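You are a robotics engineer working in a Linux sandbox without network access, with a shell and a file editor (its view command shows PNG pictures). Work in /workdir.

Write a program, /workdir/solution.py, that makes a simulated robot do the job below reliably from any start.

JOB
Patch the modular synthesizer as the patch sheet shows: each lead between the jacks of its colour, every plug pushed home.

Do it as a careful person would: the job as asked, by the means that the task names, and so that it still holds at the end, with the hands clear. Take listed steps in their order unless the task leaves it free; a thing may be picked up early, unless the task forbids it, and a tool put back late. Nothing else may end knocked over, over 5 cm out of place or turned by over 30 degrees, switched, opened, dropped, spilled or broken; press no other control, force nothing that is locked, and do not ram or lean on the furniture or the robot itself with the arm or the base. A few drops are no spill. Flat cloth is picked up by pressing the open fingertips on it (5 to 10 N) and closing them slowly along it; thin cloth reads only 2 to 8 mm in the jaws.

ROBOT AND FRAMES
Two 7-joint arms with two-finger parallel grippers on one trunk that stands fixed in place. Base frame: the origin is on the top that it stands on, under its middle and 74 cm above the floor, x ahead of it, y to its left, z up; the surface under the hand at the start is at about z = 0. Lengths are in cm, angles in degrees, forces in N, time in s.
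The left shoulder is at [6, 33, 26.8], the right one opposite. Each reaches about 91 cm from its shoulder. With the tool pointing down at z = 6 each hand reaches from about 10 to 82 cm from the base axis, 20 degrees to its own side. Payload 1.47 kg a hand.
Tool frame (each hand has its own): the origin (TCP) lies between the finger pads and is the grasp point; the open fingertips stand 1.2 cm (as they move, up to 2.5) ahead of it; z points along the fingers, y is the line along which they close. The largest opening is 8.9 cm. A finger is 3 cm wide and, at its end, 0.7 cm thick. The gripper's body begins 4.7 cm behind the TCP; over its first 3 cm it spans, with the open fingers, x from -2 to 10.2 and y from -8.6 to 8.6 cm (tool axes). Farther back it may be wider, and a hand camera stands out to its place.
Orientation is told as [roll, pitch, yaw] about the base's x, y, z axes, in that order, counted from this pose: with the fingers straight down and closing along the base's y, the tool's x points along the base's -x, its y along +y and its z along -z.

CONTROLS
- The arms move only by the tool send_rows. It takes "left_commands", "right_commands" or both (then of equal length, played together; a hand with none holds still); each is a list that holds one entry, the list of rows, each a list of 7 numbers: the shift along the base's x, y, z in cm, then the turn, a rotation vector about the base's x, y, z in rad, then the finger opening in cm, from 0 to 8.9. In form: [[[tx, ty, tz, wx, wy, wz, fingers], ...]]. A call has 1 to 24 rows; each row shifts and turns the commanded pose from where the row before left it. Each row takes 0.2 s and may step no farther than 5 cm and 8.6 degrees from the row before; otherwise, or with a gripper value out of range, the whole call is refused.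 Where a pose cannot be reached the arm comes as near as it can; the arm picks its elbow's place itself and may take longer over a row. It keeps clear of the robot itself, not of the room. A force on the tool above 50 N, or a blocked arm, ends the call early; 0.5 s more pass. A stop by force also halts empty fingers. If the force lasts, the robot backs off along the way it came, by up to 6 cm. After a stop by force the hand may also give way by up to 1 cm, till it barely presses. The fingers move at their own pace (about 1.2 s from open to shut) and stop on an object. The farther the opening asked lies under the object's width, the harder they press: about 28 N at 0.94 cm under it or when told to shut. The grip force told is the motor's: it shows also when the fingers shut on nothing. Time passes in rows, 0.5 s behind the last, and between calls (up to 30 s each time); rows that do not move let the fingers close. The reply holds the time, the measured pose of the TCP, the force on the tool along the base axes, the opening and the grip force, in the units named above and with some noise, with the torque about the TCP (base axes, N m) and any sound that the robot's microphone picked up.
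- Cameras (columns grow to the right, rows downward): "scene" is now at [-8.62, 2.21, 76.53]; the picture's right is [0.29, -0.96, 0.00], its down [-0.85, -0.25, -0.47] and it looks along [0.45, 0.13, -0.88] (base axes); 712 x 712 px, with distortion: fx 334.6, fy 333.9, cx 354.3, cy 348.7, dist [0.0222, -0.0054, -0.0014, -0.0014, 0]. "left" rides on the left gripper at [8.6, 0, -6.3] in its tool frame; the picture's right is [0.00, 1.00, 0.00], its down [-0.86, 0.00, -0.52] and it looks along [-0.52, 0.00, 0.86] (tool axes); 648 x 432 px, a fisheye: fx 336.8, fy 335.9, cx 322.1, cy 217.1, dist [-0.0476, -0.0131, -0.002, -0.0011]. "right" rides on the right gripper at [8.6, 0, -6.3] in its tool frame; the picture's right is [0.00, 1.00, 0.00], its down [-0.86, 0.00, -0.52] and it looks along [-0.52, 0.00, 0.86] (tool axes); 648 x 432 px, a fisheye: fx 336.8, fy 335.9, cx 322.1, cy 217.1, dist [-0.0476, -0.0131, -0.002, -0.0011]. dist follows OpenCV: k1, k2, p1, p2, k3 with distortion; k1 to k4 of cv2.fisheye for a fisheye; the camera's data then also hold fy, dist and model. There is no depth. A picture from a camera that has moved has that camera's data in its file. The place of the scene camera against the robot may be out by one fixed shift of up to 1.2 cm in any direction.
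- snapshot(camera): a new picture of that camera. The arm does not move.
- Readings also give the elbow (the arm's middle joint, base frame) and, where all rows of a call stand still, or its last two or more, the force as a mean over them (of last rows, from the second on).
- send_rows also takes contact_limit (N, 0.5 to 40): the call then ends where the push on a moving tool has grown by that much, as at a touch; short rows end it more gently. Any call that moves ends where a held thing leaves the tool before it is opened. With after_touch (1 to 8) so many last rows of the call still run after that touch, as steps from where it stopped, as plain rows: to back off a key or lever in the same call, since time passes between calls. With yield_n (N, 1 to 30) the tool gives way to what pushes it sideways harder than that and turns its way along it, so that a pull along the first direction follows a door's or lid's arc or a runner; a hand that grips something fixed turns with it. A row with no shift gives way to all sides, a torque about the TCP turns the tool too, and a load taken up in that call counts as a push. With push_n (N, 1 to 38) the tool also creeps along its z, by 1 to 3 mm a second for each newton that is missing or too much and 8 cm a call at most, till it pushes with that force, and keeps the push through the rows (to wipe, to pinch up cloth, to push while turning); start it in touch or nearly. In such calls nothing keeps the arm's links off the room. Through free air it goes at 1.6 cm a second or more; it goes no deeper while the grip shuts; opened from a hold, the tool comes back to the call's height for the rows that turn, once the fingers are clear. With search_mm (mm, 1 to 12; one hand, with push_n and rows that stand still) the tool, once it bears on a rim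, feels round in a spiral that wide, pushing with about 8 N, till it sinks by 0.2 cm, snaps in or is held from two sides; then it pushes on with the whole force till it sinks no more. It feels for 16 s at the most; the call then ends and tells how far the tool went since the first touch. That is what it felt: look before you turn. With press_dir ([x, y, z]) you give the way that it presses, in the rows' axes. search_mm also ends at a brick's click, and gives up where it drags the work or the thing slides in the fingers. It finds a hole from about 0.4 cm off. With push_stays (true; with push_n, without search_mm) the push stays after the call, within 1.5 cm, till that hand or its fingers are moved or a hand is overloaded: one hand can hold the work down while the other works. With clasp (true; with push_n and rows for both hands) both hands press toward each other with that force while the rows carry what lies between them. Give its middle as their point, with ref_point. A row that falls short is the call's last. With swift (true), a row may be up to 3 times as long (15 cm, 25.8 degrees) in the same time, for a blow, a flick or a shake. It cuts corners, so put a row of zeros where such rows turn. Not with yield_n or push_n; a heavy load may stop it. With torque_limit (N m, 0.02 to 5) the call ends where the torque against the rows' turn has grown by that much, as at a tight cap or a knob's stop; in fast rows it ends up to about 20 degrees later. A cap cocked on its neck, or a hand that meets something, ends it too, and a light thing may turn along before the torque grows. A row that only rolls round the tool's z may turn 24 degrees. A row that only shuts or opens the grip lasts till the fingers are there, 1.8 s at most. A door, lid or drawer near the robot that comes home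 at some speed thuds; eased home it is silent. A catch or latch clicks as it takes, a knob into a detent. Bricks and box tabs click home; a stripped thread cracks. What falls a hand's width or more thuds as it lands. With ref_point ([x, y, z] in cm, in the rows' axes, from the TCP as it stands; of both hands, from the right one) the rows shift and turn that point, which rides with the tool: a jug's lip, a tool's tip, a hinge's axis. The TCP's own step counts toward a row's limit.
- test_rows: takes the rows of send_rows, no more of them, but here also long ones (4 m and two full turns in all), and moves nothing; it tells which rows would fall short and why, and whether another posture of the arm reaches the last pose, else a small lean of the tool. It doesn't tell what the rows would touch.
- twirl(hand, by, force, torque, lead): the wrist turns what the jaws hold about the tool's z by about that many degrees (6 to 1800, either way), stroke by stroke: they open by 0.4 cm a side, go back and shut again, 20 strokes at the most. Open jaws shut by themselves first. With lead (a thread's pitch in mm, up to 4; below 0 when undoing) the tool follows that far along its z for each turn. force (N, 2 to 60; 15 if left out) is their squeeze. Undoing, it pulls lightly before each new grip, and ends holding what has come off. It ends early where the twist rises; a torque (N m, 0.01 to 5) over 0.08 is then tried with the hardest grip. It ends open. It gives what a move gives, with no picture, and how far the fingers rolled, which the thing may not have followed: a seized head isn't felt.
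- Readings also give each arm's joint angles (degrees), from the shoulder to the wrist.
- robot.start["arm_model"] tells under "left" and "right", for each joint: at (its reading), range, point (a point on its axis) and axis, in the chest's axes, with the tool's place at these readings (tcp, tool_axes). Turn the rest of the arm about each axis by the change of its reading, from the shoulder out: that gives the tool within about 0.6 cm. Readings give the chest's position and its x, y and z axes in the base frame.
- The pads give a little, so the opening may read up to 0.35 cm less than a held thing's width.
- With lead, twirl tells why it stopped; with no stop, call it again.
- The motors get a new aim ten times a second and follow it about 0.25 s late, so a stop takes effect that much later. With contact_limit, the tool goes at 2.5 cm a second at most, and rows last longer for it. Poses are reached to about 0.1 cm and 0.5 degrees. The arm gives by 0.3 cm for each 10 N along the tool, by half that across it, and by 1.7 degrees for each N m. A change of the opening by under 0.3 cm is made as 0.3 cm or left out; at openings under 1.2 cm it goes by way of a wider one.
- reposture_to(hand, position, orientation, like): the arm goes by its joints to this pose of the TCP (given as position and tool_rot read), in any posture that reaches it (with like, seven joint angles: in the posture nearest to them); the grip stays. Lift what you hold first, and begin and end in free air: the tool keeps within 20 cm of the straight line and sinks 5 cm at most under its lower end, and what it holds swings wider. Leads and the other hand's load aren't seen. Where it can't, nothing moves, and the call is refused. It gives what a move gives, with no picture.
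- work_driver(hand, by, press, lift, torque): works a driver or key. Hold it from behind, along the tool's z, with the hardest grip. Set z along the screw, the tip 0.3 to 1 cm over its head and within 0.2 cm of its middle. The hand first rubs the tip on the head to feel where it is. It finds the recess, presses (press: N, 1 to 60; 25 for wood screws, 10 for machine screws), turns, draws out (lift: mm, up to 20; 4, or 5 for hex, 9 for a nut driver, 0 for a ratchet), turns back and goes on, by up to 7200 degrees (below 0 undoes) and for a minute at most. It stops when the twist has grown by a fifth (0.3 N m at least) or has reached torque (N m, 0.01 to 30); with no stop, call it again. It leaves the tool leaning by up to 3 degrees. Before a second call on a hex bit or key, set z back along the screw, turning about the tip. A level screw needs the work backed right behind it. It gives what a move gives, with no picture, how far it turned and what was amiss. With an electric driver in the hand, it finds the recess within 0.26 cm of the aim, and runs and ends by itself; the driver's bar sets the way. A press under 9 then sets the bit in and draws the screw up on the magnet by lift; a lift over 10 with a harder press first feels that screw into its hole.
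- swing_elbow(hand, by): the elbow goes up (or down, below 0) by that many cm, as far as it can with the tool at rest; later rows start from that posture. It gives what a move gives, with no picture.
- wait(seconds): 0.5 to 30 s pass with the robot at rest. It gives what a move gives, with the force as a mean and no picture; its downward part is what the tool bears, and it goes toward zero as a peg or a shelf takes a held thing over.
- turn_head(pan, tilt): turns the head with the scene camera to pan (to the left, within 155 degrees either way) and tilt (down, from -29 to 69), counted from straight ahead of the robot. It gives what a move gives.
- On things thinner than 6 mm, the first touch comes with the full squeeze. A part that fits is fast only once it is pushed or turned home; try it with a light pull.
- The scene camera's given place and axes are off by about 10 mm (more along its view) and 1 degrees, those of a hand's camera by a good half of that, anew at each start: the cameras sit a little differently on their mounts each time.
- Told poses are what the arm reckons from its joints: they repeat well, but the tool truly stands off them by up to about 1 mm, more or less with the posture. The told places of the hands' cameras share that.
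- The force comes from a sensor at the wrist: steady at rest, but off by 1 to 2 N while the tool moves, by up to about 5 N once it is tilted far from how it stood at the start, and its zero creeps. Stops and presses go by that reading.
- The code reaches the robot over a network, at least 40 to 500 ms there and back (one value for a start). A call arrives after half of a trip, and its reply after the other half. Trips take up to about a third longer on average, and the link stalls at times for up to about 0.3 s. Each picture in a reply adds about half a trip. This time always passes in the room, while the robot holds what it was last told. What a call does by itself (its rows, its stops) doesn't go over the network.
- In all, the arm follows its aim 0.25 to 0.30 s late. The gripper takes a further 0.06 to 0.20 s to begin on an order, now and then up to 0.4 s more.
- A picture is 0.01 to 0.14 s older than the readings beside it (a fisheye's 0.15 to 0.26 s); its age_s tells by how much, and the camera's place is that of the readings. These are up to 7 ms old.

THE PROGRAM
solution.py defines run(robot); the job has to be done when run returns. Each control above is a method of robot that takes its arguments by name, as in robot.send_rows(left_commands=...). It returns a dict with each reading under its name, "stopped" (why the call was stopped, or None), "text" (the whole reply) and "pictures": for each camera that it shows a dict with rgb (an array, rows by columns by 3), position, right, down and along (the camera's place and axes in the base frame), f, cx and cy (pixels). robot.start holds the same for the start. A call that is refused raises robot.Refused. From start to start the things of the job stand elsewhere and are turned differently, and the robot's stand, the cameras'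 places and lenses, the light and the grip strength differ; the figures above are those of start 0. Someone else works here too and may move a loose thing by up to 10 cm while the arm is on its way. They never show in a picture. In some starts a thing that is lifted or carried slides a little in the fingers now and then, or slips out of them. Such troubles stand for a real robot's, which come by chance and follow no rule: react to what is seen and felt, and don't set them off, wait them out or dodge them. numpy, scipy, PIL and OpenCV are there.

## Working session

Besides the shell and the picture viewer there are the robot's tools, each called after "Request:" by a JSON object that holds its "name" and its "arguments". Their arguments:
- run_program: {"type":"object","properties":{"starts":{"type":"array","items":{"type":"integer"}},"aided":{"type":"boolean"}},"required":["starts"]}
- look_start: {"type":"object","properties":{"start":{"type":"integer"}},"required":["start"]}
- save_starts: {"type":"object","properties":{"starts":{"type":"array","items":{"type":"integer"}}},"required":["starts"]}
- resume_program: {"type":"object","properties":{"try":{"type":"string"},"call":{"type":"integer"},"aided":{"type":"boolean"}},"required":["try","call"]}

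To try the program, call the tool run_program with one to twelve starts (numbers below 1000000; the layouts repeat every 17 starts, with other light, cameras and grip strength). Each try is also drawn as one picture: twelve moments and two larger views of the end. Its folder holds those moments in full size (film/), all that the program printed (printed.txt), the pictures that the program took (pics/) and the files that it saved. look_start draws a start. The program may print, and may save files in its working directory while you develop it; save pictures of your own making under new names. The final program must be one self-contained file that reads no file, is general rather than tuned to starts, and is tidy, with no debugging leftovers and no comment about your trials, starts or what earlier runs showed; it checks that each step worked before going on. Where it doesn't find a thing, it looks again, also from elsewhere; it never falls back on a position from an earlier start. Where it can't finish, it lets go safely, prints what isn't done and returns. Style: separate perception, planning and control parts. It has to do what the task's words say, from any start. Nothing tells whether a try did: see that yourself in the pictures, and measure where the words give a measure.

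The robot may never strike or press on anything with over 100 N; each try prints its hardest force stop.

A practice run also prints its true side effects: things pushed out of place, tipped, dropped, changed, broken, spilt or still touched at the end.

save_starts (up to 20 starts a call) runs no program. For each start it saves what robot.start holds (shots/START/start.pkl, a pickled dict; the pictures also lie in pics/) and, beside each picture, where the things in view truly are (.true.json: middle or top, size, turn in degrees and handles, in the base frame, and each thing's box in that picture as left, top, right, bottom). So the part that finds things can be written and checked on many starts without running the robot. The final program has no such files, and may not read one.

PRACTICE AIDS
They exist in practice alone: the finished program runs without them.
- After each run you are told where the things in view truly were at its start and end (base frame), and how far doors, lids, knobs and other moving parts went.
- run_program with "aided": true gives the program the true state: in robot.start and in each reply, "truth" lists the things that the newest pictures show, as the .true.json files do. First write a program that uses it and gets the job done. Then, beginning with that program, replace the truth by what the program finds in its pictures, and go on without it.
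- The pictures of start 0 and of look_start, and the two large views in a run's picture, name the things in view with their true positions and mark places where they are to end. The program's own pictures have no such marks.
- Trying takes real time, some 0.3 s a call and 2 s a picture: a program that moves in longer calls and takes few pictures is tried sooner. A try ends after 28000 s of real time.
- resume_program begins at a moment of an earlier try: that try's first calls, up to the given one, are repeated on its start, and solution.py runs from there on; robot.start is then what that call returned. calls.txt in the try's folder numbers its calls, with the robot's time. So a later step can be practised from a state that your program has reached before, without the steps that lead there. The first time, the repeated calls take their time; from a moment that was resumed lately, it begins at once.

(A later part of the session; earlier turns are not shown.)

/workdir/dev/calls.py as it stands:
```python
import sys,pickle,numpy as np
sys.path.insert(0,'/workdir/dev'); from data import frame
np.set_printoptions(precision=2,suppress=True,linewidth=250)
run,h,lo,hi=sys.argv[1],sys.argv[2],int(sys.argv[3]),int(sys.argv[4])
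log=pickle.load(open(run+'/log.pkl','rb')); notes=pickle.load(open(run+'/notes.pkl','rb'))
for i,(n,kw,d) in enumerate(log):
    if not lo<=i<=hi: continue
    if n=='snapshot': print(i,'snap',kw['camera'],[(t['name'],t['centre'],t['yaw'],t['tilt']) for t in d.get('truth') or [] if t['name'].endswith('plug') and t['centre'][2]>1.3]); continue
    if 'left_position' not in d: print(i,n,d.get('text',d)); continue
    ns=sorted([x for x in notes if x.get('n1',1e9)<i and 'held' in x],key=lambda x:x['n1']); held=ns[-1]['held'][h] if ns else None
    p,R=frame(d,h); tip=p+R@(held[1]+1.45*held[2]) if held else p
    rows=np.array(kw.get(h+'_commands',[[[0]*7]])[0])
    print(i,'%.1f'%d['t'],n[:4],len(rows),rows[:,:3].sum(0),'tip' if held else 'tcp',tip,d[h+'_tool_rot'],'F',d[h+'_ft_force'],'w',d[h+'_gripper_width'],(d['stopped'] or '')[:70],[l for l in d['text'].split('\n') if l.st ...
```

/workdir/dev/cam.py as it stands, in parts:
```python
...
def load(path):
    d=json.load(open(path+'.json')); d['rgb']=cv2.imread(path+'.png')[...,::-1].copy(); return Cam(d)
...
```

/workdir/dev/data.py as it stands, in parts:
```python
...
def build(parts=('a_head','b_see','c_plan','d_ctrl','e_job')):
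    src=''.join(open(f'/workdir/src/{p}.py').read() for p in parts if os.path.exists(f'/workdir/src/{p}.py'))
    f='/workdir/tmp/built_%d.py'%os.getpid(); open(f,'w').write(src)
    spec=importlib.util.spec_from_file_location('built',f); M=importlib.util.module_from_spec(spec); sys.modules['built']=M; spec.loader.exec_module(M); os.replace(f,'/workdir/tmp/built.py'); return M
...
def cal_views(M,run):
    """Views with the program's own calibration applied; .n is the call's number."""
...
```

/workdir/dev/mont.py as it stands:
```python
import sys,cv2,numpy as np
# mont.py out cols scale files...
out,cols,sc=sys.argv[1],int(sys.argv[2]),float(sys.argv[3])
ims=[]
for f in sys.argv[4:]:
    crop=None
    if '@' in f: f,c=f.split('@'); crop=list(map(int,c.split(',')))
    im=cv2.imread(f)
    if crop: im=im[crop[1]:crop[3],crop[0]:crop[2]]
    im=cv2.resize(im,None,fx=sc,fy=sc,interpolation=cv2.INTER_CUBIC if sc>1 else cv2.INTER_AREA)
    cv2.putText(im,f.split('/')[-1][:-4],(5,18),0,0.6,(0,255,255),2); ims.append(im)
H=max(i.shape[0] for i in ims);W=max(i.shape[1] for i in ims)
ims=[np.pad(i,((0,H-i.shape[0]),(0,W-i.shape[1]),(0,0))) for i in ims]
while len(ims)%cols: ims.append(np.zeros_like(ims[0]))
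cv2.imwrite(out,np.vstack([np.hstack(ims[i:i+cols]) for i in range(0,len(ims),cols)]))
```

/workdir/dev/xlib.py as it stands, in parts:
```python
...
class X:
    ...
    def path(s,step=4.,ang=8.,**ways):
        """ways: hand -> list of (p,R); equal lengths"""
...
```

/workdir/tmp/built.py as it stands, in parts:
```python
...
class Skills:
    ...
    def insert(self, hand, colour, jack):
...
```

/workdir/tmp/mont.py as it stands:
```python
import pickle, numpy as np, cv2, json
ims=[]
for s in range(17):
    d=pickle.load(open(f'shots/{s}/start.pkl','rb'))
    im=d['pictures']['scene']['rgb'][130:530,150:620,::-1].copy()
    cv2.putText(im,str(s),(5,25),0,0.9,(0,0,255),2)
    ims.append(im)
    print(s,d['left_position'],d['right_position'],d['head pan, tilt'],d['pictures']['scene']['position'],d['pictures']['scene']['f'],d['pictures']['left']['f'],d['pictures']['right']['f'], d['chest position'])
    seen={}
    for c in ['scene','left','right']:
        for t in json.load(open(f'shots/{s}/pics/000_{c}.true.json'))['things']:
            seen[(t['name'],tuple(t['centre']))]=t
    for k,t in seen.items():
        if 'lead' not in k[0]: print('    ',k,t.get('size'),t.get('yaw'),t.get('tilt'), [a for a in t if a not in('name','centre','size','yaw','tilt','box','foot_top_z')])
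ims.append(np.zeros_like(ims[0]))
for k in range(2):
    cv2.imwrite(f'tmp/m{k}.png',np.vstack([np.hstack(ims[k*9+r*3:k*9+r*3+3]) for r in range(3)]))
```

```bash
cd /workdir; uptime; ps aux --sort=-%cpu | head -5 | cut -c1-160; ls -ld --time-style=full-iso runs/02[6-9]* runs/03* | awk '{print $7,$9}' | cut -c1-8,19-; for r in "36 39" "57 61"; do python dev/calls.py runs/036_start52 left $r | cut -c1-150 | sed 's/stopped in row/ROW/'; echo; done; python - <<'E'
import pickle,numpy as np
np.set_printoptions(precision=1,suppress=True,linewidth=220)
notes=pickle.load(open('/workdir/runs/036_start52/notes.pkl','rb'))
for n in [n for n in notes if n['name']=='inspect'][1:]:
    print(n['out'][0]['yellow'][::2].T)
E
```

```text
 20:01:33 up 11:46,  0 users,  load average: 0.07, 0.11, 0.19
USER       PID %CPU %MEM    VSZ   RSS TTY      STAT START   TIME COMMAND
root         1  0.4  0.3  68228 13864 ?        S<Ll 08:15   2:58 /process_api --firecracker-init --addr 0.0.0.0:2024 --max-ws-buffer-size 32768 --block-local-co
root      7898  0.2  0.0      0     0 ?        I    19:51   0:01 [kdamond.0]
root        15  0.0  0.0      0     0 ?        I    08:15   0:07 [rcu_preempt]
16:16:33 runs/026_start52
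16:43:32 runs/027_start68
16:55:29 runs/027_start70
16:45:33 runs/027_start71
17:00:58 runs/027_start73
17:02:35 runs/027_start74
16:49:07 runs/027_start75
16:50:31 runs/027_start77
16:44:14 runs/027_start79
16:48:23 runs/027_start82
16:44:02 runs/027_start83
16:41:31 runs/027_start84
17:35:54 runs/028_start73
17:39:33 runs/029_start73
17:42:57 runs/030_start73
17:46:07 runs/031_start73
17:49:11 runs/032_start73
18:36:11 runs/033_start74
19:15:46 runs/034_start70
19:27:27 runs/035_start70
20:00:55 runs/036_start52
36 620.7 send 13 [-12.08  15.11  -8.35] tcp [17.01 42.76 18.04] [0.1, -40.0, -130.9] F [-0.2, -0.3, -0.8] w 3.24  
37 622.6 send 6 [-2.91 -3.31 -5.36] tcp [14.07 39.43 12.66] [0.1, -40.0, -130.9] F [-0.2, 0.7, -0.5] w 3.24  
38 624.5 send 1 [0. 0. 0.] tcp [14.08 39.44 12.67] [0.1, -40.0, -130.9] F [0.0, 0.2, -0.4] w 0.0  
39 626.4 send 1 [0. 0. 0.] tcp [14.08 39.44 12.66] [0.1, -40.0, -130.9] F [-0.5, 0.5, -0.5] w 6.97  

57 661.5 send 13 [-12.02  17.63 -11.2 ] tcp [17.07 45.32 15.14] [-0.1, -25.0, -128.2] F [-0.4, -0.3, -0.4] w 3.15  
58 663.4 send 6 [-1.8  -2.29 -6.29] tcp [15.28 43.07  8.92] [0.2, -24.8, -128.4] F [-0.3, 0.1, -0.4] w 3.15  
59 664.9 send 1 [0. 0. 0.] tcp [15.3  42.99  8.93] [0.2, -24.8, -128.4] F [-0.3, 0.1, -0.3] w 0.32  
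60 669.0 send 19 [6.08 4.88 3.09] tcp [17.55 47.03 13.74] [-0.1, -25.0, -105.1] F [-0.1, -1.4, -1.3] w 0.32 ROW 13 (left hand): the force o
61 670.7 send 1 [0. 0. 0.] tcp [17.57 47.07 13.75] [-0.1, -24.9, -105.1] F [0.1, -0.3, -0.7] w 7.04  

[[18.1 17.3 15.8 15.1 14.6 14.2 13.6 13.2 13.  13.  14.  15.4 17.2 19.2 21.1 21.3]
 [46.7 46.4 45.7 44.4 42.5 40.6 39.3 37.8 36.  34.  32.3 31.  30.5 30.4 29.9 30. ]
 [ 8.9 10.7 10.   8.7  8.7  9.3 10.6 11.9 12.7 12.6 12.3 11.6 11.3 11.2 10.7  8.7]]
[[18.1 17.3 16.2 15.4 15.  14.6 13.7 13.  12.6 12.9 13.9 15.2 17.1 19.1 21.  21.2]
 [46.7 46.3 45.6 44.5 42.6 40.7 39.3 38.1 36.3 34.4 32.6 31.2 30.6 30.3 30.1 30. ]
 [ 8.9 10.6  9.7  8.3  7.8  7.9  9.1 10.5 11.2 11.5 11.4 11.  11.  11.  10.7  8.7]]
[[18.1 18.5 18.1 16.8 16.2 15.8 14.9 13.9 13.5 14.  14.9 16.1 17.5 19.3 21.  21.3]
 [46.7 47.6 48.6 47.6 45.8 43.9 42.1 40.4 38.5 36.6 34.8 33.2 31.8 30.9 29.9 29.9]
 [ 8.9 10.6 12.2 12.1 11.4 11.  11.2 11.  10.7 10.5 10.4 10.3 10.6 10.8 10.7  8.8]]
```

```bash
cd /workdir; python dev/notes.py runs/027_start77 278 315 | cut -c1-170; python - <<'E'
import sys; sys.path.insert(0,'dev'); from data import *
M=build(); V,notes,log=cal_views(M,'runs/027_start77')
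ks=[k for k in V if 288<=k<=308]; print(ks)
os.system('python dev/mont.py tmp/m.png 3 0.66 '+' '.join(V[k].file for k in ks[:6]))
E
```

```text
279 281 t570+4 withdraw (,left,(0,0)) -> None
281 292 t574+22 pick (,green) -> None
281 284 t574+6 find_lead (,green) -> (Pl[24.37 -1.38  1.05][-0.99  0.14 -0.  ],Pl[24.89  2.57  1.05][-0.99  0.13 -0.  ])
281 281 t574+0 search_pose () -> [34.96 -4.2  18.22  0.   35.  ]
291 291 t594+0 barrel_ends (,green) -> (0.04,0.52)
292 298 t596+17 take_other_end (,right,green) -> Mishap('the free green plug does not show hanging still')
292 294 t596+10 hang (,right) -> None
295 298 t610+3 sight (,left,green) -> Mishap('the free green plug does not show hanging still')
296 296 t610+0 find_hanging (,green) -> None
298 298 t613+0 find_hanging (,green) -> None
298 308 t613+22 take_other_end (,right,green) -> None
298 300 t613+7 hang (,right) -> None
301 306 t623+7 sight (,left,green) -> Pl[29.1  -8.77 15.28][ 0.08  0.08 -0.99]
302 302 t623+0 find_hanging (,green) -> Pl[ 27.39 -10.23  14.19][ 0.02  0.02 -1.  ]
304 304 t626+0 find_hanging (,green) -> Pl[ 28.79 -10.01  14.86][-0.06 -0.46 -0.89]
304 304 t626+0 triangulate (green) -> Pl[29.1  -8.77 15.28][ 0.07  0.06 -1.  ]
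306 306 t629+0 find_hanging (,green) -> Pl[ 27.26 -10.32  14.13][-0.02 -0.   -1.  ]
306 306 t629+0 triangulate (green) -> Pl[29.1  -8.77 15.28][ 0.08  0.08 -0.99]
308 325 t635+33 insert (,right,green,(4,0)) -> None
310 310 t639+0 barrel_ends (,green) -> (0.04,-0.14)
310 316 t639+12 enter (,right) -> None
[291, 296, 298, 302, 304, 306]
```

View /workdir/tmp/m.png

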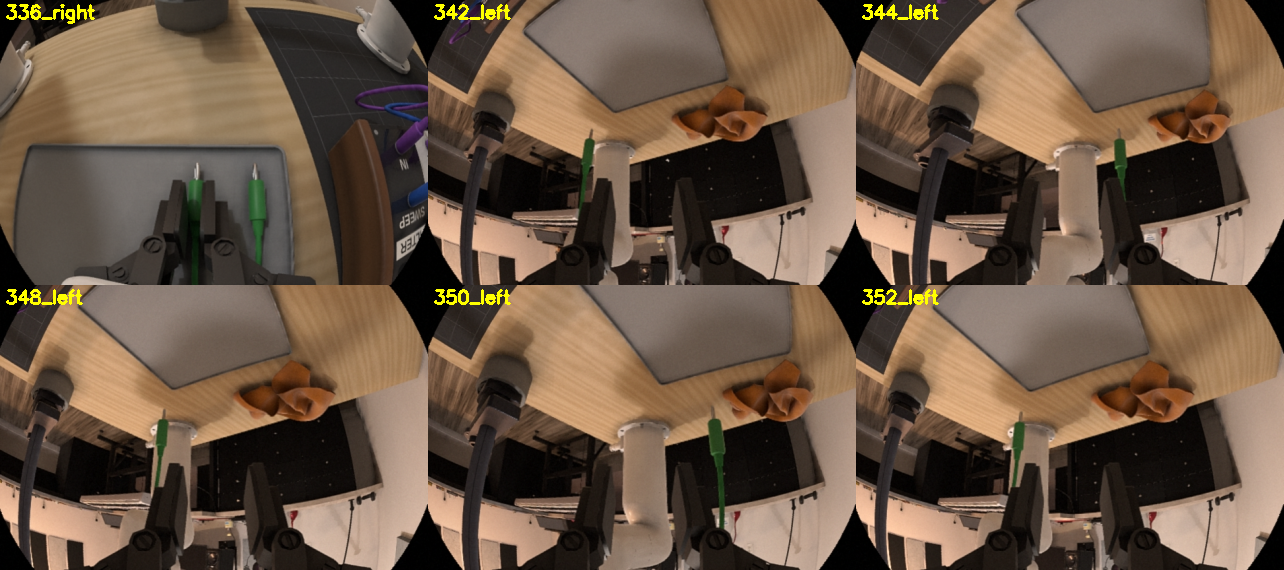

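```bash
cd /workdir; ls; wc -l src/*.py; cat build.sh; ls runs | tail -5
```

```text
build.sh
dev
pics
runs
shots
solution.py
src
start0
tmp
  164 src/a_head.py
  477 src/b_see.py
  563 src/c_plan.py
  174 src/d_ctrl.py
  533 src/e_job.py
 1911 total
#!/bin/bash
cd /workdir; cat src/a_head.py src/b_see.py src/c_plan.py src/d_ctrl.py src/e_job.py "$@" > solution.py && python -c "import ast;ast.parse(open('solution.py').read())" && wc -l solution.py
032_start73
033_start74
034_start70
035_start70
036_start52
```

```bash
cd /workdir; cat src/a_head.py; cat src/e_job.py
```

```text
"""Patch a modular synthesizer as its patch sheet shows.

One hand picks a lead up by a plug and lets it hang, the other takes the
hanging plug, and each hand then pushes its plug home in its jack.
Lengths are in cm, angles in degrees, forces in N.
"""
import contextlib
import itertools

import cv2
import numpy as np
from scipy.optimize import least_squares, minimize
from scipy.spatial.distance import cdist
from scipy.spatial.transform import Rotation

# =============================================================================
# Shapes of the things and of the gripper
# =============================================================================

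HANDS = ("left", "right")
OTHER = {"left": "right", "right": "left"}
SIDE = {"left": 1.0, "right": -1.0}
UP = np.array([0.0, 0.0, 1.0])

# Hue and usual strength of each colour of lead.
COLOURS = {"red": (3.0, 0.68), "yellow": (47.0, 0.68), "green": (125.0, 0.48),
           "blue": (223.0, 0.55), "purple": (282.0, 0.42)}

# A plug is told by the middle of its barrel's front face and the way its pin points.
PIN, BARREL, TAIL = 1.4, 2.7, 1.0
BARREL_R, CABLE = 0.55, 30
LYING_HEIGHT = 1.05

# A jack is (column, row): columns from the left, row 0 the upper and farther one.
JACKS = list(itertools.product(range(6), range(2)))
COLUMN_PITCH, ROW_PITCH, PANEL_HEIGHT = 5.554, 4.0, 5.3
KNOB_BEHIND, KNOB_HEIGHT = 5.6, 1.3

# The sheet: right of its middle (u) and up its slope (v).
SHEET_SIZE, SHEET_LEAN = (42.0, 29.7), 27.0
SHEET_PITCH, SHEET_ROWS, SHEET_KNOBS, SHEET_FRAME = 6.55, (19.3, 13.9), 23.8, (12.0, 26.8)

# The two corners of a fingertip in the tool frame: off and on the camera's side.
HEEL, TOE = np.array([-1.5, 0.0, 2.42]), np.array([1.5, 0.0, 2.45])


class Mishap(Exception):
    """A step did not work out; the job may go on from what is found then."""


def unit(vector):
    return np.asarray(vector, float) / np.linalg.norm(vector)


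def heading(angle):
    return np.array([np.cos(np.radians(angle)), np.sin(np.radians(angle)), 0.0])


def bearing(vector):
    return np.degrees(np.arctan2(vector[1], vector[0]))


def wrapped(angle):
    return (angle + 180.0) % 360.0 - 180.0


def turn(yaw, pitch=0.0):
    (cy, sy, _), (cp, sp, _) = heading(yaw), heading(pitch)
    return np.array([[cy * cp, -sy, cy * sp], [sy * cp, cy, sy * sp], [-sp, 0.0, cp]])


def tool_axes(pose):
    """The tool's axes at a pose, which is [x, y, z, yaw, pitch]."""
    return turn(pose[3], pose[4]) * [-1.0, 1.0, -1.0]


def spin_between(axes, other):
    return Rotation.from_matrix(other @ axes.T).as_rotvec()


def pose_with(tool_point, at, yaw, pitch):
    """The pose that brings a point of the tool frame to a place."""
    pose = np.array([0.0, 0.0, 0.0, yaw, pitch])
    pose[:3] = at - tool_axes(pose) @ tool_point
    return pose


def shifted(pose, shift):
    return pose + np.r_[shift, 0.0, 0.0]


class Plug:
    def __init__(self, front, way):
        self.front, self.way = np.asarray(front, float), unit(way)

    def behind(self, distance):
        """The point on the axis so far behind the barrel's front."""
        return self.front - np.multiply.outer(distance, self.way)

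    @property
    def tip(self):
        return self.behind(-PIN)

    def in_base(self, place, axes):
        return Plug(place + axes @ self.front, axes @ self.way)

    def squeezed(self, across):
        """As two pads that close along a direction turn it."""
        way = unit(self.way - across * (self.way @ across))
        return Plug(self.behind(BARREL / 2) + BARREL / 2 * way, way)

    def in_tool(self, place, axes):
        """As the closed pads hold it: in the plane between them."""
        plug = self.squeezed(axes[:, 1])
        return Plug((plug.front - place) @ axes * [1.0, 0.0, 1.0], plug.way @ axes)

    @property
    def slant(self):
        """Of a held plug: its angle from the fingers toward the camera."""
        return np.degrees(np.arctan2(self.way[0], self.way[2]))


class Panel:
    """The synthesizer's panel, told by the middle of its field of jacks."""

    def __init__(self, middle, yaw):
        self.middle, self.yaw = np.asarray(middle, float), yaw

    def point(self, back, left, up=0.0):
        return self.middle + np.stack(np.broadcast_arrays(back, left, up), axis=-1) @ turn(self.yaw).T

    def jack(self, jack):
        return self.point((0.5 - jack[1]) * ROW_PITCH, (2.5 - jack[0]) * COLUMN_PITCH)

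    def tail(self, jack):
        """Where the cable leaves a plug that is home."""
        return self.jack(jack) + (BARREL + TAIL) * UP

    def shift_from(self, other):
        return max(np.linalg.norm(self.jack(jack) - other.jack(jack)) for jack in JACKS)

    def carries(self, place):
        back, left, _ = (place - self.middle) @ turn(self.yaw)
        return -4.5 < back < 9.7 and abs(left) < 18.0

    def knob(self, column):
        return self.point(ROW_PITCH / 2 + KNOB_BEHIND, (2.5 - column) * COLUMN_PITCH)


class Sheet:
    """The patch sheet, told by the middle of its lower edge."""

    def __init__(self, foot, yaw):
        self.foot, self.yaw = np.asarray(foot, float), yaw
        self.back, left, self.up = turn(yaw, SHEET_LEAN).T
        self.right = -left

    def point(self, u, v):
        return self.foot + np.multiply.outer(u, self.right) + np.multiply.outer(v, self.up)

    def disc(self, jack):
        return (jack[0] - 2.5) * SHEET_PITCH, SHEET_ROWS[jack[1]]


class Scout:
    """Takes the cameras to where the things show, and keeps what is known of them."""

    REST = {"left": (22.0, 72.0, 40.0, -45.0, 0.0), "right": (30.0, -28.0, 40.0, -90.0, 0.0)}
    OVERVIEWS = [("right", (30.0, -2.0, 38.0, 0.0, 15.0)), ("right", (32.0, 14.0, 40.0, 0.0, 15.0)),
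                 ("left", (32.0, 40.0, 40.0, -90.0, 0.0)), ("right", (34.0, 5.0, 42.0, -90.0, 0.0))]
    # Yaw, pitch and distance of the views of the jacks that a camera is calibrated by.
    CALIBRATION = {"right": [(0.0, 28.0, 23.0), (-90.0, 5.0, 20.0), (-180.0, -28.0, 19.0), (-215.0, 0.0, 20.0)],
                   "left": [(-40.0, 30.0, 23.0), (-100.0, -15.0, 20.0), (-180.0, -28.0, 19.0), (-150.0, -5.0, 22.0)]}
    # Where to look for a lead: the hand, the place behind and left of the panel's middle, and the yaw.
    SEARCHES = [("right", -1.0, -30.0, 0.0), ("left", -1.0, 30.0, 0.0), ("right", 2.0, -8.0, 0.0),
                ("left", 2.0, 10.0, -60.0), ("right", 12.0, -28.0, 0.0), ("right", -8.0, -14.0, -160.0),
                ("right", 3.0, -50.0, -60.0), ("left", 12.0, 25.0, -40.0), ("right", 15.0, -5.0, -90.0)]

    # Where to look at the patched panel from: the place left of its middle, the yaw and the pitch.
    INSPECTIONS = [(6.0, -95.0, -15.0), (3.0, -150.0, 0.0), (6.0, -150.0, -32.0), (0.0, -205.0, -25.0)]

    def __init__(self, arms):
        self.arms, self.room = arms, arms.planner.room
        self.panel, self.seated = None, {}
        self.last_seen, self.searched = {}, []

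    def rest(self, hand):
        pose = np.array(self.REST[hand])
        if self.arms.held[hand] is None and np.linalg.norm(self.arms.pose(hand)[:3] - pose[:3]) > 3.0:
            self.arms.bring(hand, pose)

    def view_from(self, hand, pose):
        """What an empty hand's camera shows from a pose, or None if it cannot get there."""
        if self.arms.held[hand]:
            return None
        if not self.arms.bring(hand, np.array(pose)):
            self.rest(OTHER[hand])
            if not self.arms.bring(hand, np.array(pose)):
                return None
        self.arms.wait(0.5)
        return self.arms.look(hand)

    def place_synth(self, panel):
        self.panel = panel
        self.room.put_synth(panel, self.seated)

    def fitted_to(self, views, panel, mount=None, least=3):
        fitted = fit_panel(views, panel, mount, [jack for jack in JACKS if jack not in self.seated], least)
        return fitted if fitted and modules_agree(views[0], fitted[0]) else None

    def find_synth(self):
        for hand, pose in self.OVERVIEWS:
            self.rest(OTHER[hand])
            view = self.view_from(hand, pose)
            rough = view and find_panel(view)
            if rough:
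                return self.place_synth(rough)
        raise Mishap("the synthesizer was not found")

    def follow_panel(self, views):
        """Finds the panel anew by its pattern; tells if it still stands about where it stood."""
        found = refind_panel(views, self.panel)
        if found is None:
            raise Mishap("the panel does not show")
        moved = found.shift_from(self.panel) > 0.6
        if moved:
            self.place_synth(found)
        return not moved

    def confirm_panel(self, view):
        """Corrects the panel's pose from a close view; tells if it still stands about where it stood."""
        fitted = self.fitted_to([view], self.panel) or self.fitted_to([view], self.panel, least=1)
        if fitted:
            self.place_synth(fitted[0])
        return bool(fitted) or self.follow_panel([view])

    def sheet_views(self):
        for left, yaw in ((-14.0, 0.0), (-24.0, 10.0), (-6.0, -15.0)):
            yield self.view_from("right", np.r_[28.0, self.panel.middle[1] + left, 36.0, yaw, -30.0])
        self.rest("right")
        yield self.arms.look("scene")

    def read_sheet(self):
        for view in filter(None, self.sheet_views()):
            sheet = find_sheet(view, self.panel)
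            patch = sheet and read_patch(view, sheet)
            if patch:
                self.room.put_sheet(sheet)
                return patch
        raise Mishap("the patch sheet could not be read")

    def calibration_views(self, hand):
        arms, views = self.arms, []
        targets = [self.panel.point(back, aside * SIDE[hand]) for back, aside in ((0.5, 8.0), (2.0, 12.0), (4.0, 15.0))]
        for angles in self.CALIBRATION[hand]:
            with contextlib.suppress(Mishap):
                if any(arms.go(**{hand: viewing(arms.mounts[hand], target, *angles)}) for target in targets):
                    views.append(arms.look(hand))
        return views

    def calibrate(self, hand):
        """Learns the place and the colour cast of a hand's camera from the jacks, seen from several sides."""
        arms = self.arms
        views = self.calibration_views(hand)
        first = self.fitted_to(views[:1], self.panel) if views else None
        rough = Panel(np.r_[first[0].middle[:2], PANEL_HEIGHT], first[0].yaw) if first else self.panel
        fitted = len(views) >= 3 and self.fitted_to(views, rough, arms.mounts[hand])
        if not fitted or abs(fitted[0].middle[2] - PANEL_HEIGHT) > 0.35:
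            raise Mishap(f"the {hand} camera could not be calibrated")
        self.place_synth(fitted[0])
        arms.mounts[hand], arms.gains[hand] = fitted[1], arms.gains[hand] * neutral_gain(views, fitted[0])

    def survey(self):
        """Finds the synthesizer, gets the cameras ready and gives the patch that the sheet shows."""
        self.room.put("near", [45.0, 20.0, 0.0], np.eye(3), [27.0, 90.0, 14.0])
        self.room.put("far", [75.0, 20.0, 0.0], np.eye(3), [32.0, 90.0, 28.0])
        self.find_synth()
        patch = self.read_sheet()
        del self.room.boxes["near"], self.room.boxes["far"]
        self.calibrate("right")
        self.arms.bring("right", self.search_pose(self.SEARCHES[0]))
        self.calibrate("left")
        return patch

    def search_pose(self, search):
        hand, back, left, yaw = search
        return viewing(self.arms.mounts[hand], self.panel.point(back, left, -4.0), yaw, 35.0, 29.0)

    def find_lead(self, colour):
        """The lying plugs of a lead from a fresh look, the one farther from the edge of its group first."""
        def distance(search):
            if colour not in self.last_seen:
                return self.searched.count(search)
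            return np.linalg.norm((self.panel.point(*search[1:3]) - self.last_seen[colour]) * [0.3, 1.0, 0.0])

        for search in sorted(self.SEARCHES, key=distance):
            view = self.view_from(search[0], self.search_pose(search))
            if view is None:
                continue
            self.searched.append(search)
            seen = {each: find_lying(view, each, self.panel.point(*search[1:3]), 22.0, self.panel)
                    for each in COLOURS if each not in self.seated.values()}
            self.last_seen.update({each: plugs[0].front for each, plugs in seen.items() if plugs})
            if seen[colour]:
                middle = self.panel.point(0.0, 31.0 * np.sign(self.last_seen[colour][1] - self.panel.middle[1]))
                return sorted(seen[colour], key=lambda plug: abs(plug.front[1] - middle[1]))
        raise Mishap(f"the {colour} lead was not found")

    def inspect(self, patch):
        """Looks the panel over and notes jacks that are empty again. Gives the cables, and which show clearly."""
        self.rest("right")
        panel, mount = self.panel, self.arms.mounts["left"]
        with self.room.having("cables", panel.middle, turn(panel.yaw), [11.0, 18.0, 12.0]):
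            views = [self.view_from("left", viewing(mount, panel.point(-1.0, left, 3.0), *angles, 30.0))
                     for left, *angles in self.INSPECTIONS]
        views = list(filter(None, views))
        if len(views) < 3:
            raise Mishap("the panel could not be looked over")
        self.follow_panel(views)
        panel = self.panel
        self.seated = {jack: colour for jack, colour in self.seated.items() if not is_empty(views, panel, jack, colour)}
        self.place_synth(panel)
        traces = {colour: trace_cable(views, colour, np.array([panel.tail(jack) for jack in jacks]))
                  for colour, jacks in patch.items() if all(jack in self.seated for jack in jacks)}
        return {colour: trace[0] for colour, trace in traces.items()}, [colour for colour in traces if traces[colour][1]]


class Skills:
    """The steps of patching a lead. Each checks its outcome and raises Mishap if that is not as it should be."""

    def __init__(self, arms, scout):
        self.arms, self.scout, self.planner = arms, scout, arms.planner
        self.tries = dict.fromkeys(HANDS, 0)  # how often each hand has gone to a jack with the grip that it has

    def has_good_grip(self, hand):
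        return is_usable(self.arms.held[hand]) and self.tries[hand] < 3

    def check_grip(self, hand, colour, view):
        """Corrects the grip by how the plug shows between the fingers; tells if it shows."""
        grip = self.arms.held[hand]
        ends = barrel_ends(view, colour, grip.in_base(*view.tool_frame))
        if ends is not None:
            self.arms.held[hand] = Plug(grip.behind(ends[0]), grip.way)
        return ends is not None

    def close_on(self, hand, colour, plug):
        width = self.arms.fingers(hand, 0.0)
        if not 0.25 < width < 1.6:
            self.arms.fingers(hand, TAKE_OPENING)
            raise Mishap(f"the {hand} hand missed the {colour} plug")
        self.arms.held[hand] = plug.in_tool(*self.arms.frame(hand)) if width > 0.9 else lying_grip(90.0)
< truncated lines 352-385 >
...NING, plan[1])
        if not scout.confirm_panel(arms.look(hand)):
            raise Mishap("the jacks do not show where they were")
        plug = Plug(scout.panel.jack(jack), -UP)
        arms.lead(hand, [grasp_pose(plug, upright_grip(), plan[0][3])], 1.5)
        del scout.seated[jack]
        scout.place_synth(scout.panel)
        self.close_on(hand, colour, plug)
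        arms.lead(hand, [shifted(arms.pose(hand), 6.0 * UP)], 0.6)

    # ---- Taking its other end

    def hang(self, holder, failures):
        """Holds the lead up so that the other hand can get at its free plug."""
        arms, taker, panel = self.arms, OTHER[holder], self.scout.panel
        arms.raise_elbows([taker])
        for make_room in (lambda: None, lambda: arms.bring(taker, waiting(taker, panel)), lambda: self.scout.rest(taker)):
            make_room()
            ways = chosen((ways for ways, after in hang_plans(self.planner, arms.state(), holder, panel) if
                           sighting_plan(self.planner, after, taker, free_plug(after[holder].pose, arms.held[holder]))),
                          failures)
            for pose in ways[holder] if ways else ():
                arms.follow({holder: [pose]}, still=0, calm=True)
            if ways:
                return
        raise Mishap("no place was found to hold the lead up")

    def sight(self, taker, colour, plug, yaw):
        """The hanging plug, seen from two sides by turns till it shows at the same place twice."""
        arms, sightings, last, expected = self.arms, [], None, plug
        for count in range(7):
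            if count and not any(arms.go(**{taker: viewpoints(each, yaw)[count % 2]}) for each in (plug, expected)):
                break
            view = arms.look(taker)
            seen = find_hanging(view, colour, plug.behind(BARREL / 2), 10.0)
            if seen is None and not sightings:
                if count:
                    break
                continue
            sightings = sightings[-1:] + [(view, seen)] if seen else []
            now = len(sightings) == 2 and triangulate(sightings, colour)
            if now and last and np.linalg.norm(now.front - last.front) < 0.15:
                return now
            plug, last = now or last or seen or plug, now
        raise Mishap(f"the free {colour} plug does not show hanging still")

    def take_other_end(self, holder, colour, failures):
        arms, taker = self.arms, OTHER[holder]
        self.hang(holder, failures)
        plug = free_plug(arms.pose(holder), arms.held[holder])
        plan = sighting_plan(self.planner, arms.state(), taker, plug)
        if plan:
            arms.approach(taker, TAKE_OPENING, plan[1])
            plug = self.sight(taker, colour, plug, plan[0])
            plan = take_plan(self.planner, arms.state(), taker, plug, plan[0])
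        if plan is None:
            raise Mishap(f"the {taker} hand cannot get at the free {colour} plug")
        arms.opening[taker], poses = plan
        arms.follow({taker: poses}, 2.0)
        self.close_on(taker, colour, plug)

    def let_go(self, hand):
        """Lets one of a lead's two held plugs go, so that it hangs from the other hand."""
        arms, keeper = self.arms, OTHER[hand]
        spot = np.array([34.0, self.scout.panel.middle[1] - 33.0, 0.0])
        for height, drop in ((36.0, 0.0), (40.0, 14.0)):
            arms.go(**{keeper: np.r_[spot + height * UP, 180.0 + 20.0 * SIDE[keeper], 0.0],
                       hand: np.r_[spot + [0.0, 16.0 * SIDE[hand], height - drop], 180.0 + 40.0 * SIDE[hand], -20.0]})
        arms.fingers(hand, 4.5)
        arms.go(**{hand: shifted(arms.pose(hand), [0.0, 10.0 * SIDE[hand], 6.0])})

    def lay_down(self, hand):
        """Lowers a held lead onto the table beside the synthesizer, or as far as it can, and lets it go."""
        arms = self.arms
        pose = np.r_[self.scout.panel.point(2.0, -30.0)[:2], 36.0, 180.0 + 20.0 * SIDE[hand], 0.0]
        if arms.go(**{hand: pose}):
            arms.go(**{hand: shifted(pose, [4.0, -6.0, -29.0])})
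        arms.touch(hand, -4.5 * UP, 0.4, 3.0)
        arms.fingers(hand, 4.5)
        arms.go(**{hand: shifted(arms.pose(hand), 15.0 * UP)})

    # ---- Plugging in

    def peck(self, hand, place):
        """Sets the pin down at a place, and gives the height at which it meets something."""
        arms = self.arms
        arms.nudge(hand, place + 0.45 * UP - arms.plug(hand).tip)
        if not arms.touch(hand, -1.5 * UP, 0.16, 6.0):
            raise Mishap("the pin met nothing at the panel")
        return arms.plug(hand).tip[2]

    def feel_grip(self, hand, place):
        """Touches the flat panel with the pin, and gives the height at which that reads.

        A plug that is off along the camera's line of sight looks the same, but touches sooner or later."""
        arms = self.arms
        arms.nudge(hand, place + 1.0 * UP - arms.plug(hand).tip)
        early, grip = self.peck(hand, place) - place[2], arms.held[hand]
        if abs(early) > 0.1:
            sight = unit(grip.front - arms.mounts[hand].place)
            arms.held[hand] = Plug(grip.front + np.clip(early / (sight @ grip.way), -1.5, 1.5) * sight, grip.way)
        return arms.plug(hand).tip[2]

    def press(self, hand, forces):
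        """Presses the plug down with these forces in turn, or till it snaps in.

        The hand gives way to the side, and rocks the plug if that wedges."""
        arms, force, since = self.arms, np.zeros(3), len(self.arms.sounds)
        zero = arms.reading(hand, "ft_force")
        for wanted in forces:
            arms.nudge(hand, np.r_[0.02 * force[:2], -np.clip(0.04 * (wanted - force[2]), 0.0, 0.45)])
            if (arms.reading(hand, "ft_force") - zero)[2] > 15.5 and not arms.heard("snap", since):
                arms.rock(hand, arms.plug(hand).behind(-0.9))
            force = arms.reading(hand, "ft_force") - zero
            if arms.heard("snap", since):
                break
        arms.nudge(hand, 0.025 * force[2] * UP)

    def enter(self, hand, place):
        """Tries the pin at the jack and round it till it sinks in."""
        arms, yaw = self.arms, self.arms.pose(hand)[3]
        level = self.feel_grip(hand, place + 0.7 * heading(yaw + 90.0))
        for offset in search_offsets(yaw):
            arms.nudge(hand, 0.5 * UP)
            if 0.06 < level - self.peck(hand, place + offset) < 0.3:
                self.press(hand, (7.0, 8.0, 8.0))
            if level - arms.plug(hand).tip[2] > 0.3:
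                return
        raise Mishap("the pin did not find its jack")

    def push_home(self, hand, colour, place, since):
        """Pushes the plug till it is heard to snap in, with a new grip if it does not."""
        arms = self.arms
        for attempt in range(3):
            if attempt:
                arms.fingers(hand, RELEASE_OPENING)
                plug = Plug(place + 0.5 * UP, -UP)
                pose = grasp_pose(plug, upright_grip(), arms.pose(hand)[3])
                for height in (0.5, 0.0):
                    arms.lead(hand, [shifted(pose, height * UP)], 1.0)
                self.close_on(hand, colour, plug)
            if not arms.heard("snap", since):
                self.press(hand, (13.0, 14.0, 17.0, 18.0, 19.0, 20.0, 22.0, 23.0, 24.0, 25.0))
            if arms.heard("snap", since):
                return
        raise Mishap(f"the {colour} plug did not snap in")

    def withdraw(self, hand, jack):
        arms = self.arms
        arms.fingers(hand, RELEASE_OPENING)
        pose = backed(arms.pose(hand), 5.0)
        poses = [pose, shifted(pose, [2.0, 5.0 * SIDE[hand], 14.0])]
        if arms.held[OTHER[hand]]:
            poses.append(self.planner.wound(arms.state(), hand, waiting(hand, self.scout.panel)))
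        while len(poses) > 1 and not self.planner.trial(arms.state(), {hand: poses}, without=[jack]):
            poses.pop()
        arms.follow({hand: poses}, still=0)

    def insert(self, hand, colour, jack):
        arms, scout, since = self.arms, self.scout, len(self.arms.sounds)
        arms.raise_elbows(each for each in HANDS if arms.held[each])
        ways = chosen(insertion_plans(self.planner, arms.state(), hand, scout.panel.jack(jack)), self.tries[hand])
        self.tries[hand] += 1
        if ways is None:
            raise Mishap(f"the {hand} hand cannot get the {colour} plug to its jack")
        arms.follow(ways)
        view = arms.look(hand)
        if not (self.check_grip(hand, colour, view) and is_usable(arms.held[hand])):
            raise Mishap(f"the {colour} plug does not sit well in the {hand} hand")
        if not scout.confirm_panel(view):
            raise Mishap("the jacks do not show where they were")
        self.enter(hand, scout.panel.jack(jack))
        self.push_home(hand, colour, scout.panel.jack(jack), since)
        scout.seated[jack] = colour
        scout.place_synth(scout.panel)
        self.withdraw(hand, jack)

    # ---- Keeping the cables off the robot

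    def drawing_plan(self, colour, cables, tries):
        others = [cable for each, cable in cables.items() if each != colour]
        plans = drawing_plans(self.planner, self.arms.state(), cables[colour], others, self.scout.panel)
        return chosen((plan for plan in plans if self.arms.in_reach(plan[0], plan[2] + plan[3])), 3 * tries)

    def leave_cable(self, hand, cable):
        """Opens wide and backs off by feel. A loop that clings to a finger is given slack, so that it drags nothing."""
        arms = self.arms
        arms.fingers(hand, widest_opening(self.planner, arms.state(), hand))
        for _ in range(5):
            place, axes = arms.frame(hand)
            way = unit(UP - axes[:, 2])
            if not arms.touch(hand, max(27.0 - place[2], 1.0) * way, 0.9, 2.5):
                return
            arms.nudge(hand, 2.0 * unit(((cable[0] + cable[-1]) / 2 - place) * [1.0, 1.0, 0.0]) - 0.5 * way)

    def draw_back(self, colour, cable, plan):
        """Takes a cable that leans toward an arm's stand and lays it back over the panel."""
        arms = self.arms
        hand, arms.opening[hand], way, (grip, *pull) = plan
        arms.follow({hand: way})
        try:
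            arms.lead(hand, [grip], 2.0, 0)
            if not 0.15 < arms.fingers(hand, 0.0) < 0.6:
                raise Mishap(f"the {hand} hand did not get the {colour} cable by itself")
            arms.lead(hand, pull, 0.8, 0, contact_limit=3.5)
        finally:
            self.leave_cable(hand, cable)


class Job:
    """Patches lead after lead, choosing each next step by what the hands hold and what is home."""

    STEPS, ROUNDS, DRAWS = 12, 2, 6

    def __init__(self, robot):
        self.planner = Planner(robot.start)
        self.arms = Arms(robot, self.planner)
        self.scout = Scout(self.arms)
        self.skills = Skills(self.arms, self.scout)
        self.patch, self.leaning, self.drawn = {}, [], []

    def succeeds(self, step, *arguments):
        """Does a step; if that fails, tells why and lifts the hands clear of the work."""
        try:
            step(*arguments)
            return True
        except Mishap as mishap:
            print(f"Mishap: {mishap}")
        for hand in HANDS:
            with contextlib.suppress(Mishap):
                if self.arms.pose(hand)[2] < 14.0:
                    self.arms.lead(hand, [shifted(self.arms.pose(hand), 7.0 * UP)], 1.5)
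        return False

    def survey(self):
        self.patch = self.scout.survey()

    def holding(self):
        return [hand for hand in HANDS if self.arms.held[hand]]

    def empty_jacks(self, colour):
        """From the right to the left, the nearer row first."""
        return sorted((jack for jack in self.patch[colour] if jack not in self.scout.seated), reverse=True)

    def unpatched(self):
        return [colour for colour in lead_order(self.patch) if self.empty_jacks(colour)]

    def step(self, colour, failures):
        holding, empty = self.holding(), self.empty_jacks(colour)
        good = [hand for hand in holding if self.skills.has_good_grip(hand)]
        home = [jack for jack in self.patch[colour] if jack not in empty]
        self.planner.anchor = self.scout.panel.tail(home[0]) if home else None
        if len(good) == len(empty):
            self.skills.insert(good[-1], colour, empty[0])
        elif len(holding) == 2:
            self.skills.let_go(next(hand for hand in holding if hand not in good))
        elif home:
            self.skills.unplug(OTHER[holding[0]] if holding else HANDS[1 - failures % 2], colour, home[0])
        elif holding:
            self.scout.last_seen[colour] = self.arms.pose(holding[0])[:3]
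            self.skills.take_other_end(holding[0], colour, failures)
        else:
            self.skills.pick(colour, failures)

    def empty_hands(self):
        if len(self.holding()) == 2:
            self.succeeds(self.skills.let_go, "left")
        for hand in self.holding():
            if not self.succeeds(self.skills.lay_down, hand):
                self.succeeds(self.arms.fingers, hand, 4.5)

    def patch_lead(self, colour):
        failures = 0
        for _ in range(self.STEPS):
            if self.empty_jacks(colour):
                failures = 0 if self.succeeds(self.step, colour, failures) else failures + 1
        self.empty_hands()
        self.planner.anchor = None

    def look_over(self):
        """Checks the plugs, and lays back the cables that lean toward the robot, the uppermost first."""
        for remaining in range(self.DRAWS, -1, -1):
            cables, clear = self.scout.inspect(self.patch)
            self.leaning = [colour for colour in lead_order(self.patch)[::-1]
                            if colour in clear and stand_gap(self.planner, cables[colour]) < STAND_GAP]
            for colour in sorted(self.leaning, key=self.drawn.count) if remaining else ():
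                plan = self.skills.drawing_plan(colour, cables, self.drawn.count(colour))
                if plan:
                    self.succeeds(self.skills.draw_back, colour, cables[colour], plan)
                    self.drawn.append(colour)
                    break
            else:
                return

    def do(self):
        if any(self.succeeds(self.survey) for _ in range(3)):
            for _ in range(self.ROUNDS):
                for colour in self.unpatched():
                    self.patch_lead(colour)
                if self.succeeds(self.look_over) and not self.unpatched():
                    break
        for hand in HANDS:
            self.succeeds(self.scout.rest, hand)
        if not self.patch:
            print("Not done: no lead is patched.")
        for colour in self.unpatched():
            print(f"Not done: the {colour} lead is not patched.")
        for colour in self.leaning:
            print(f"Not done: the {colour} cable may still touch the robot's stand.")


def run(robot):
    Job(robot).do()
```

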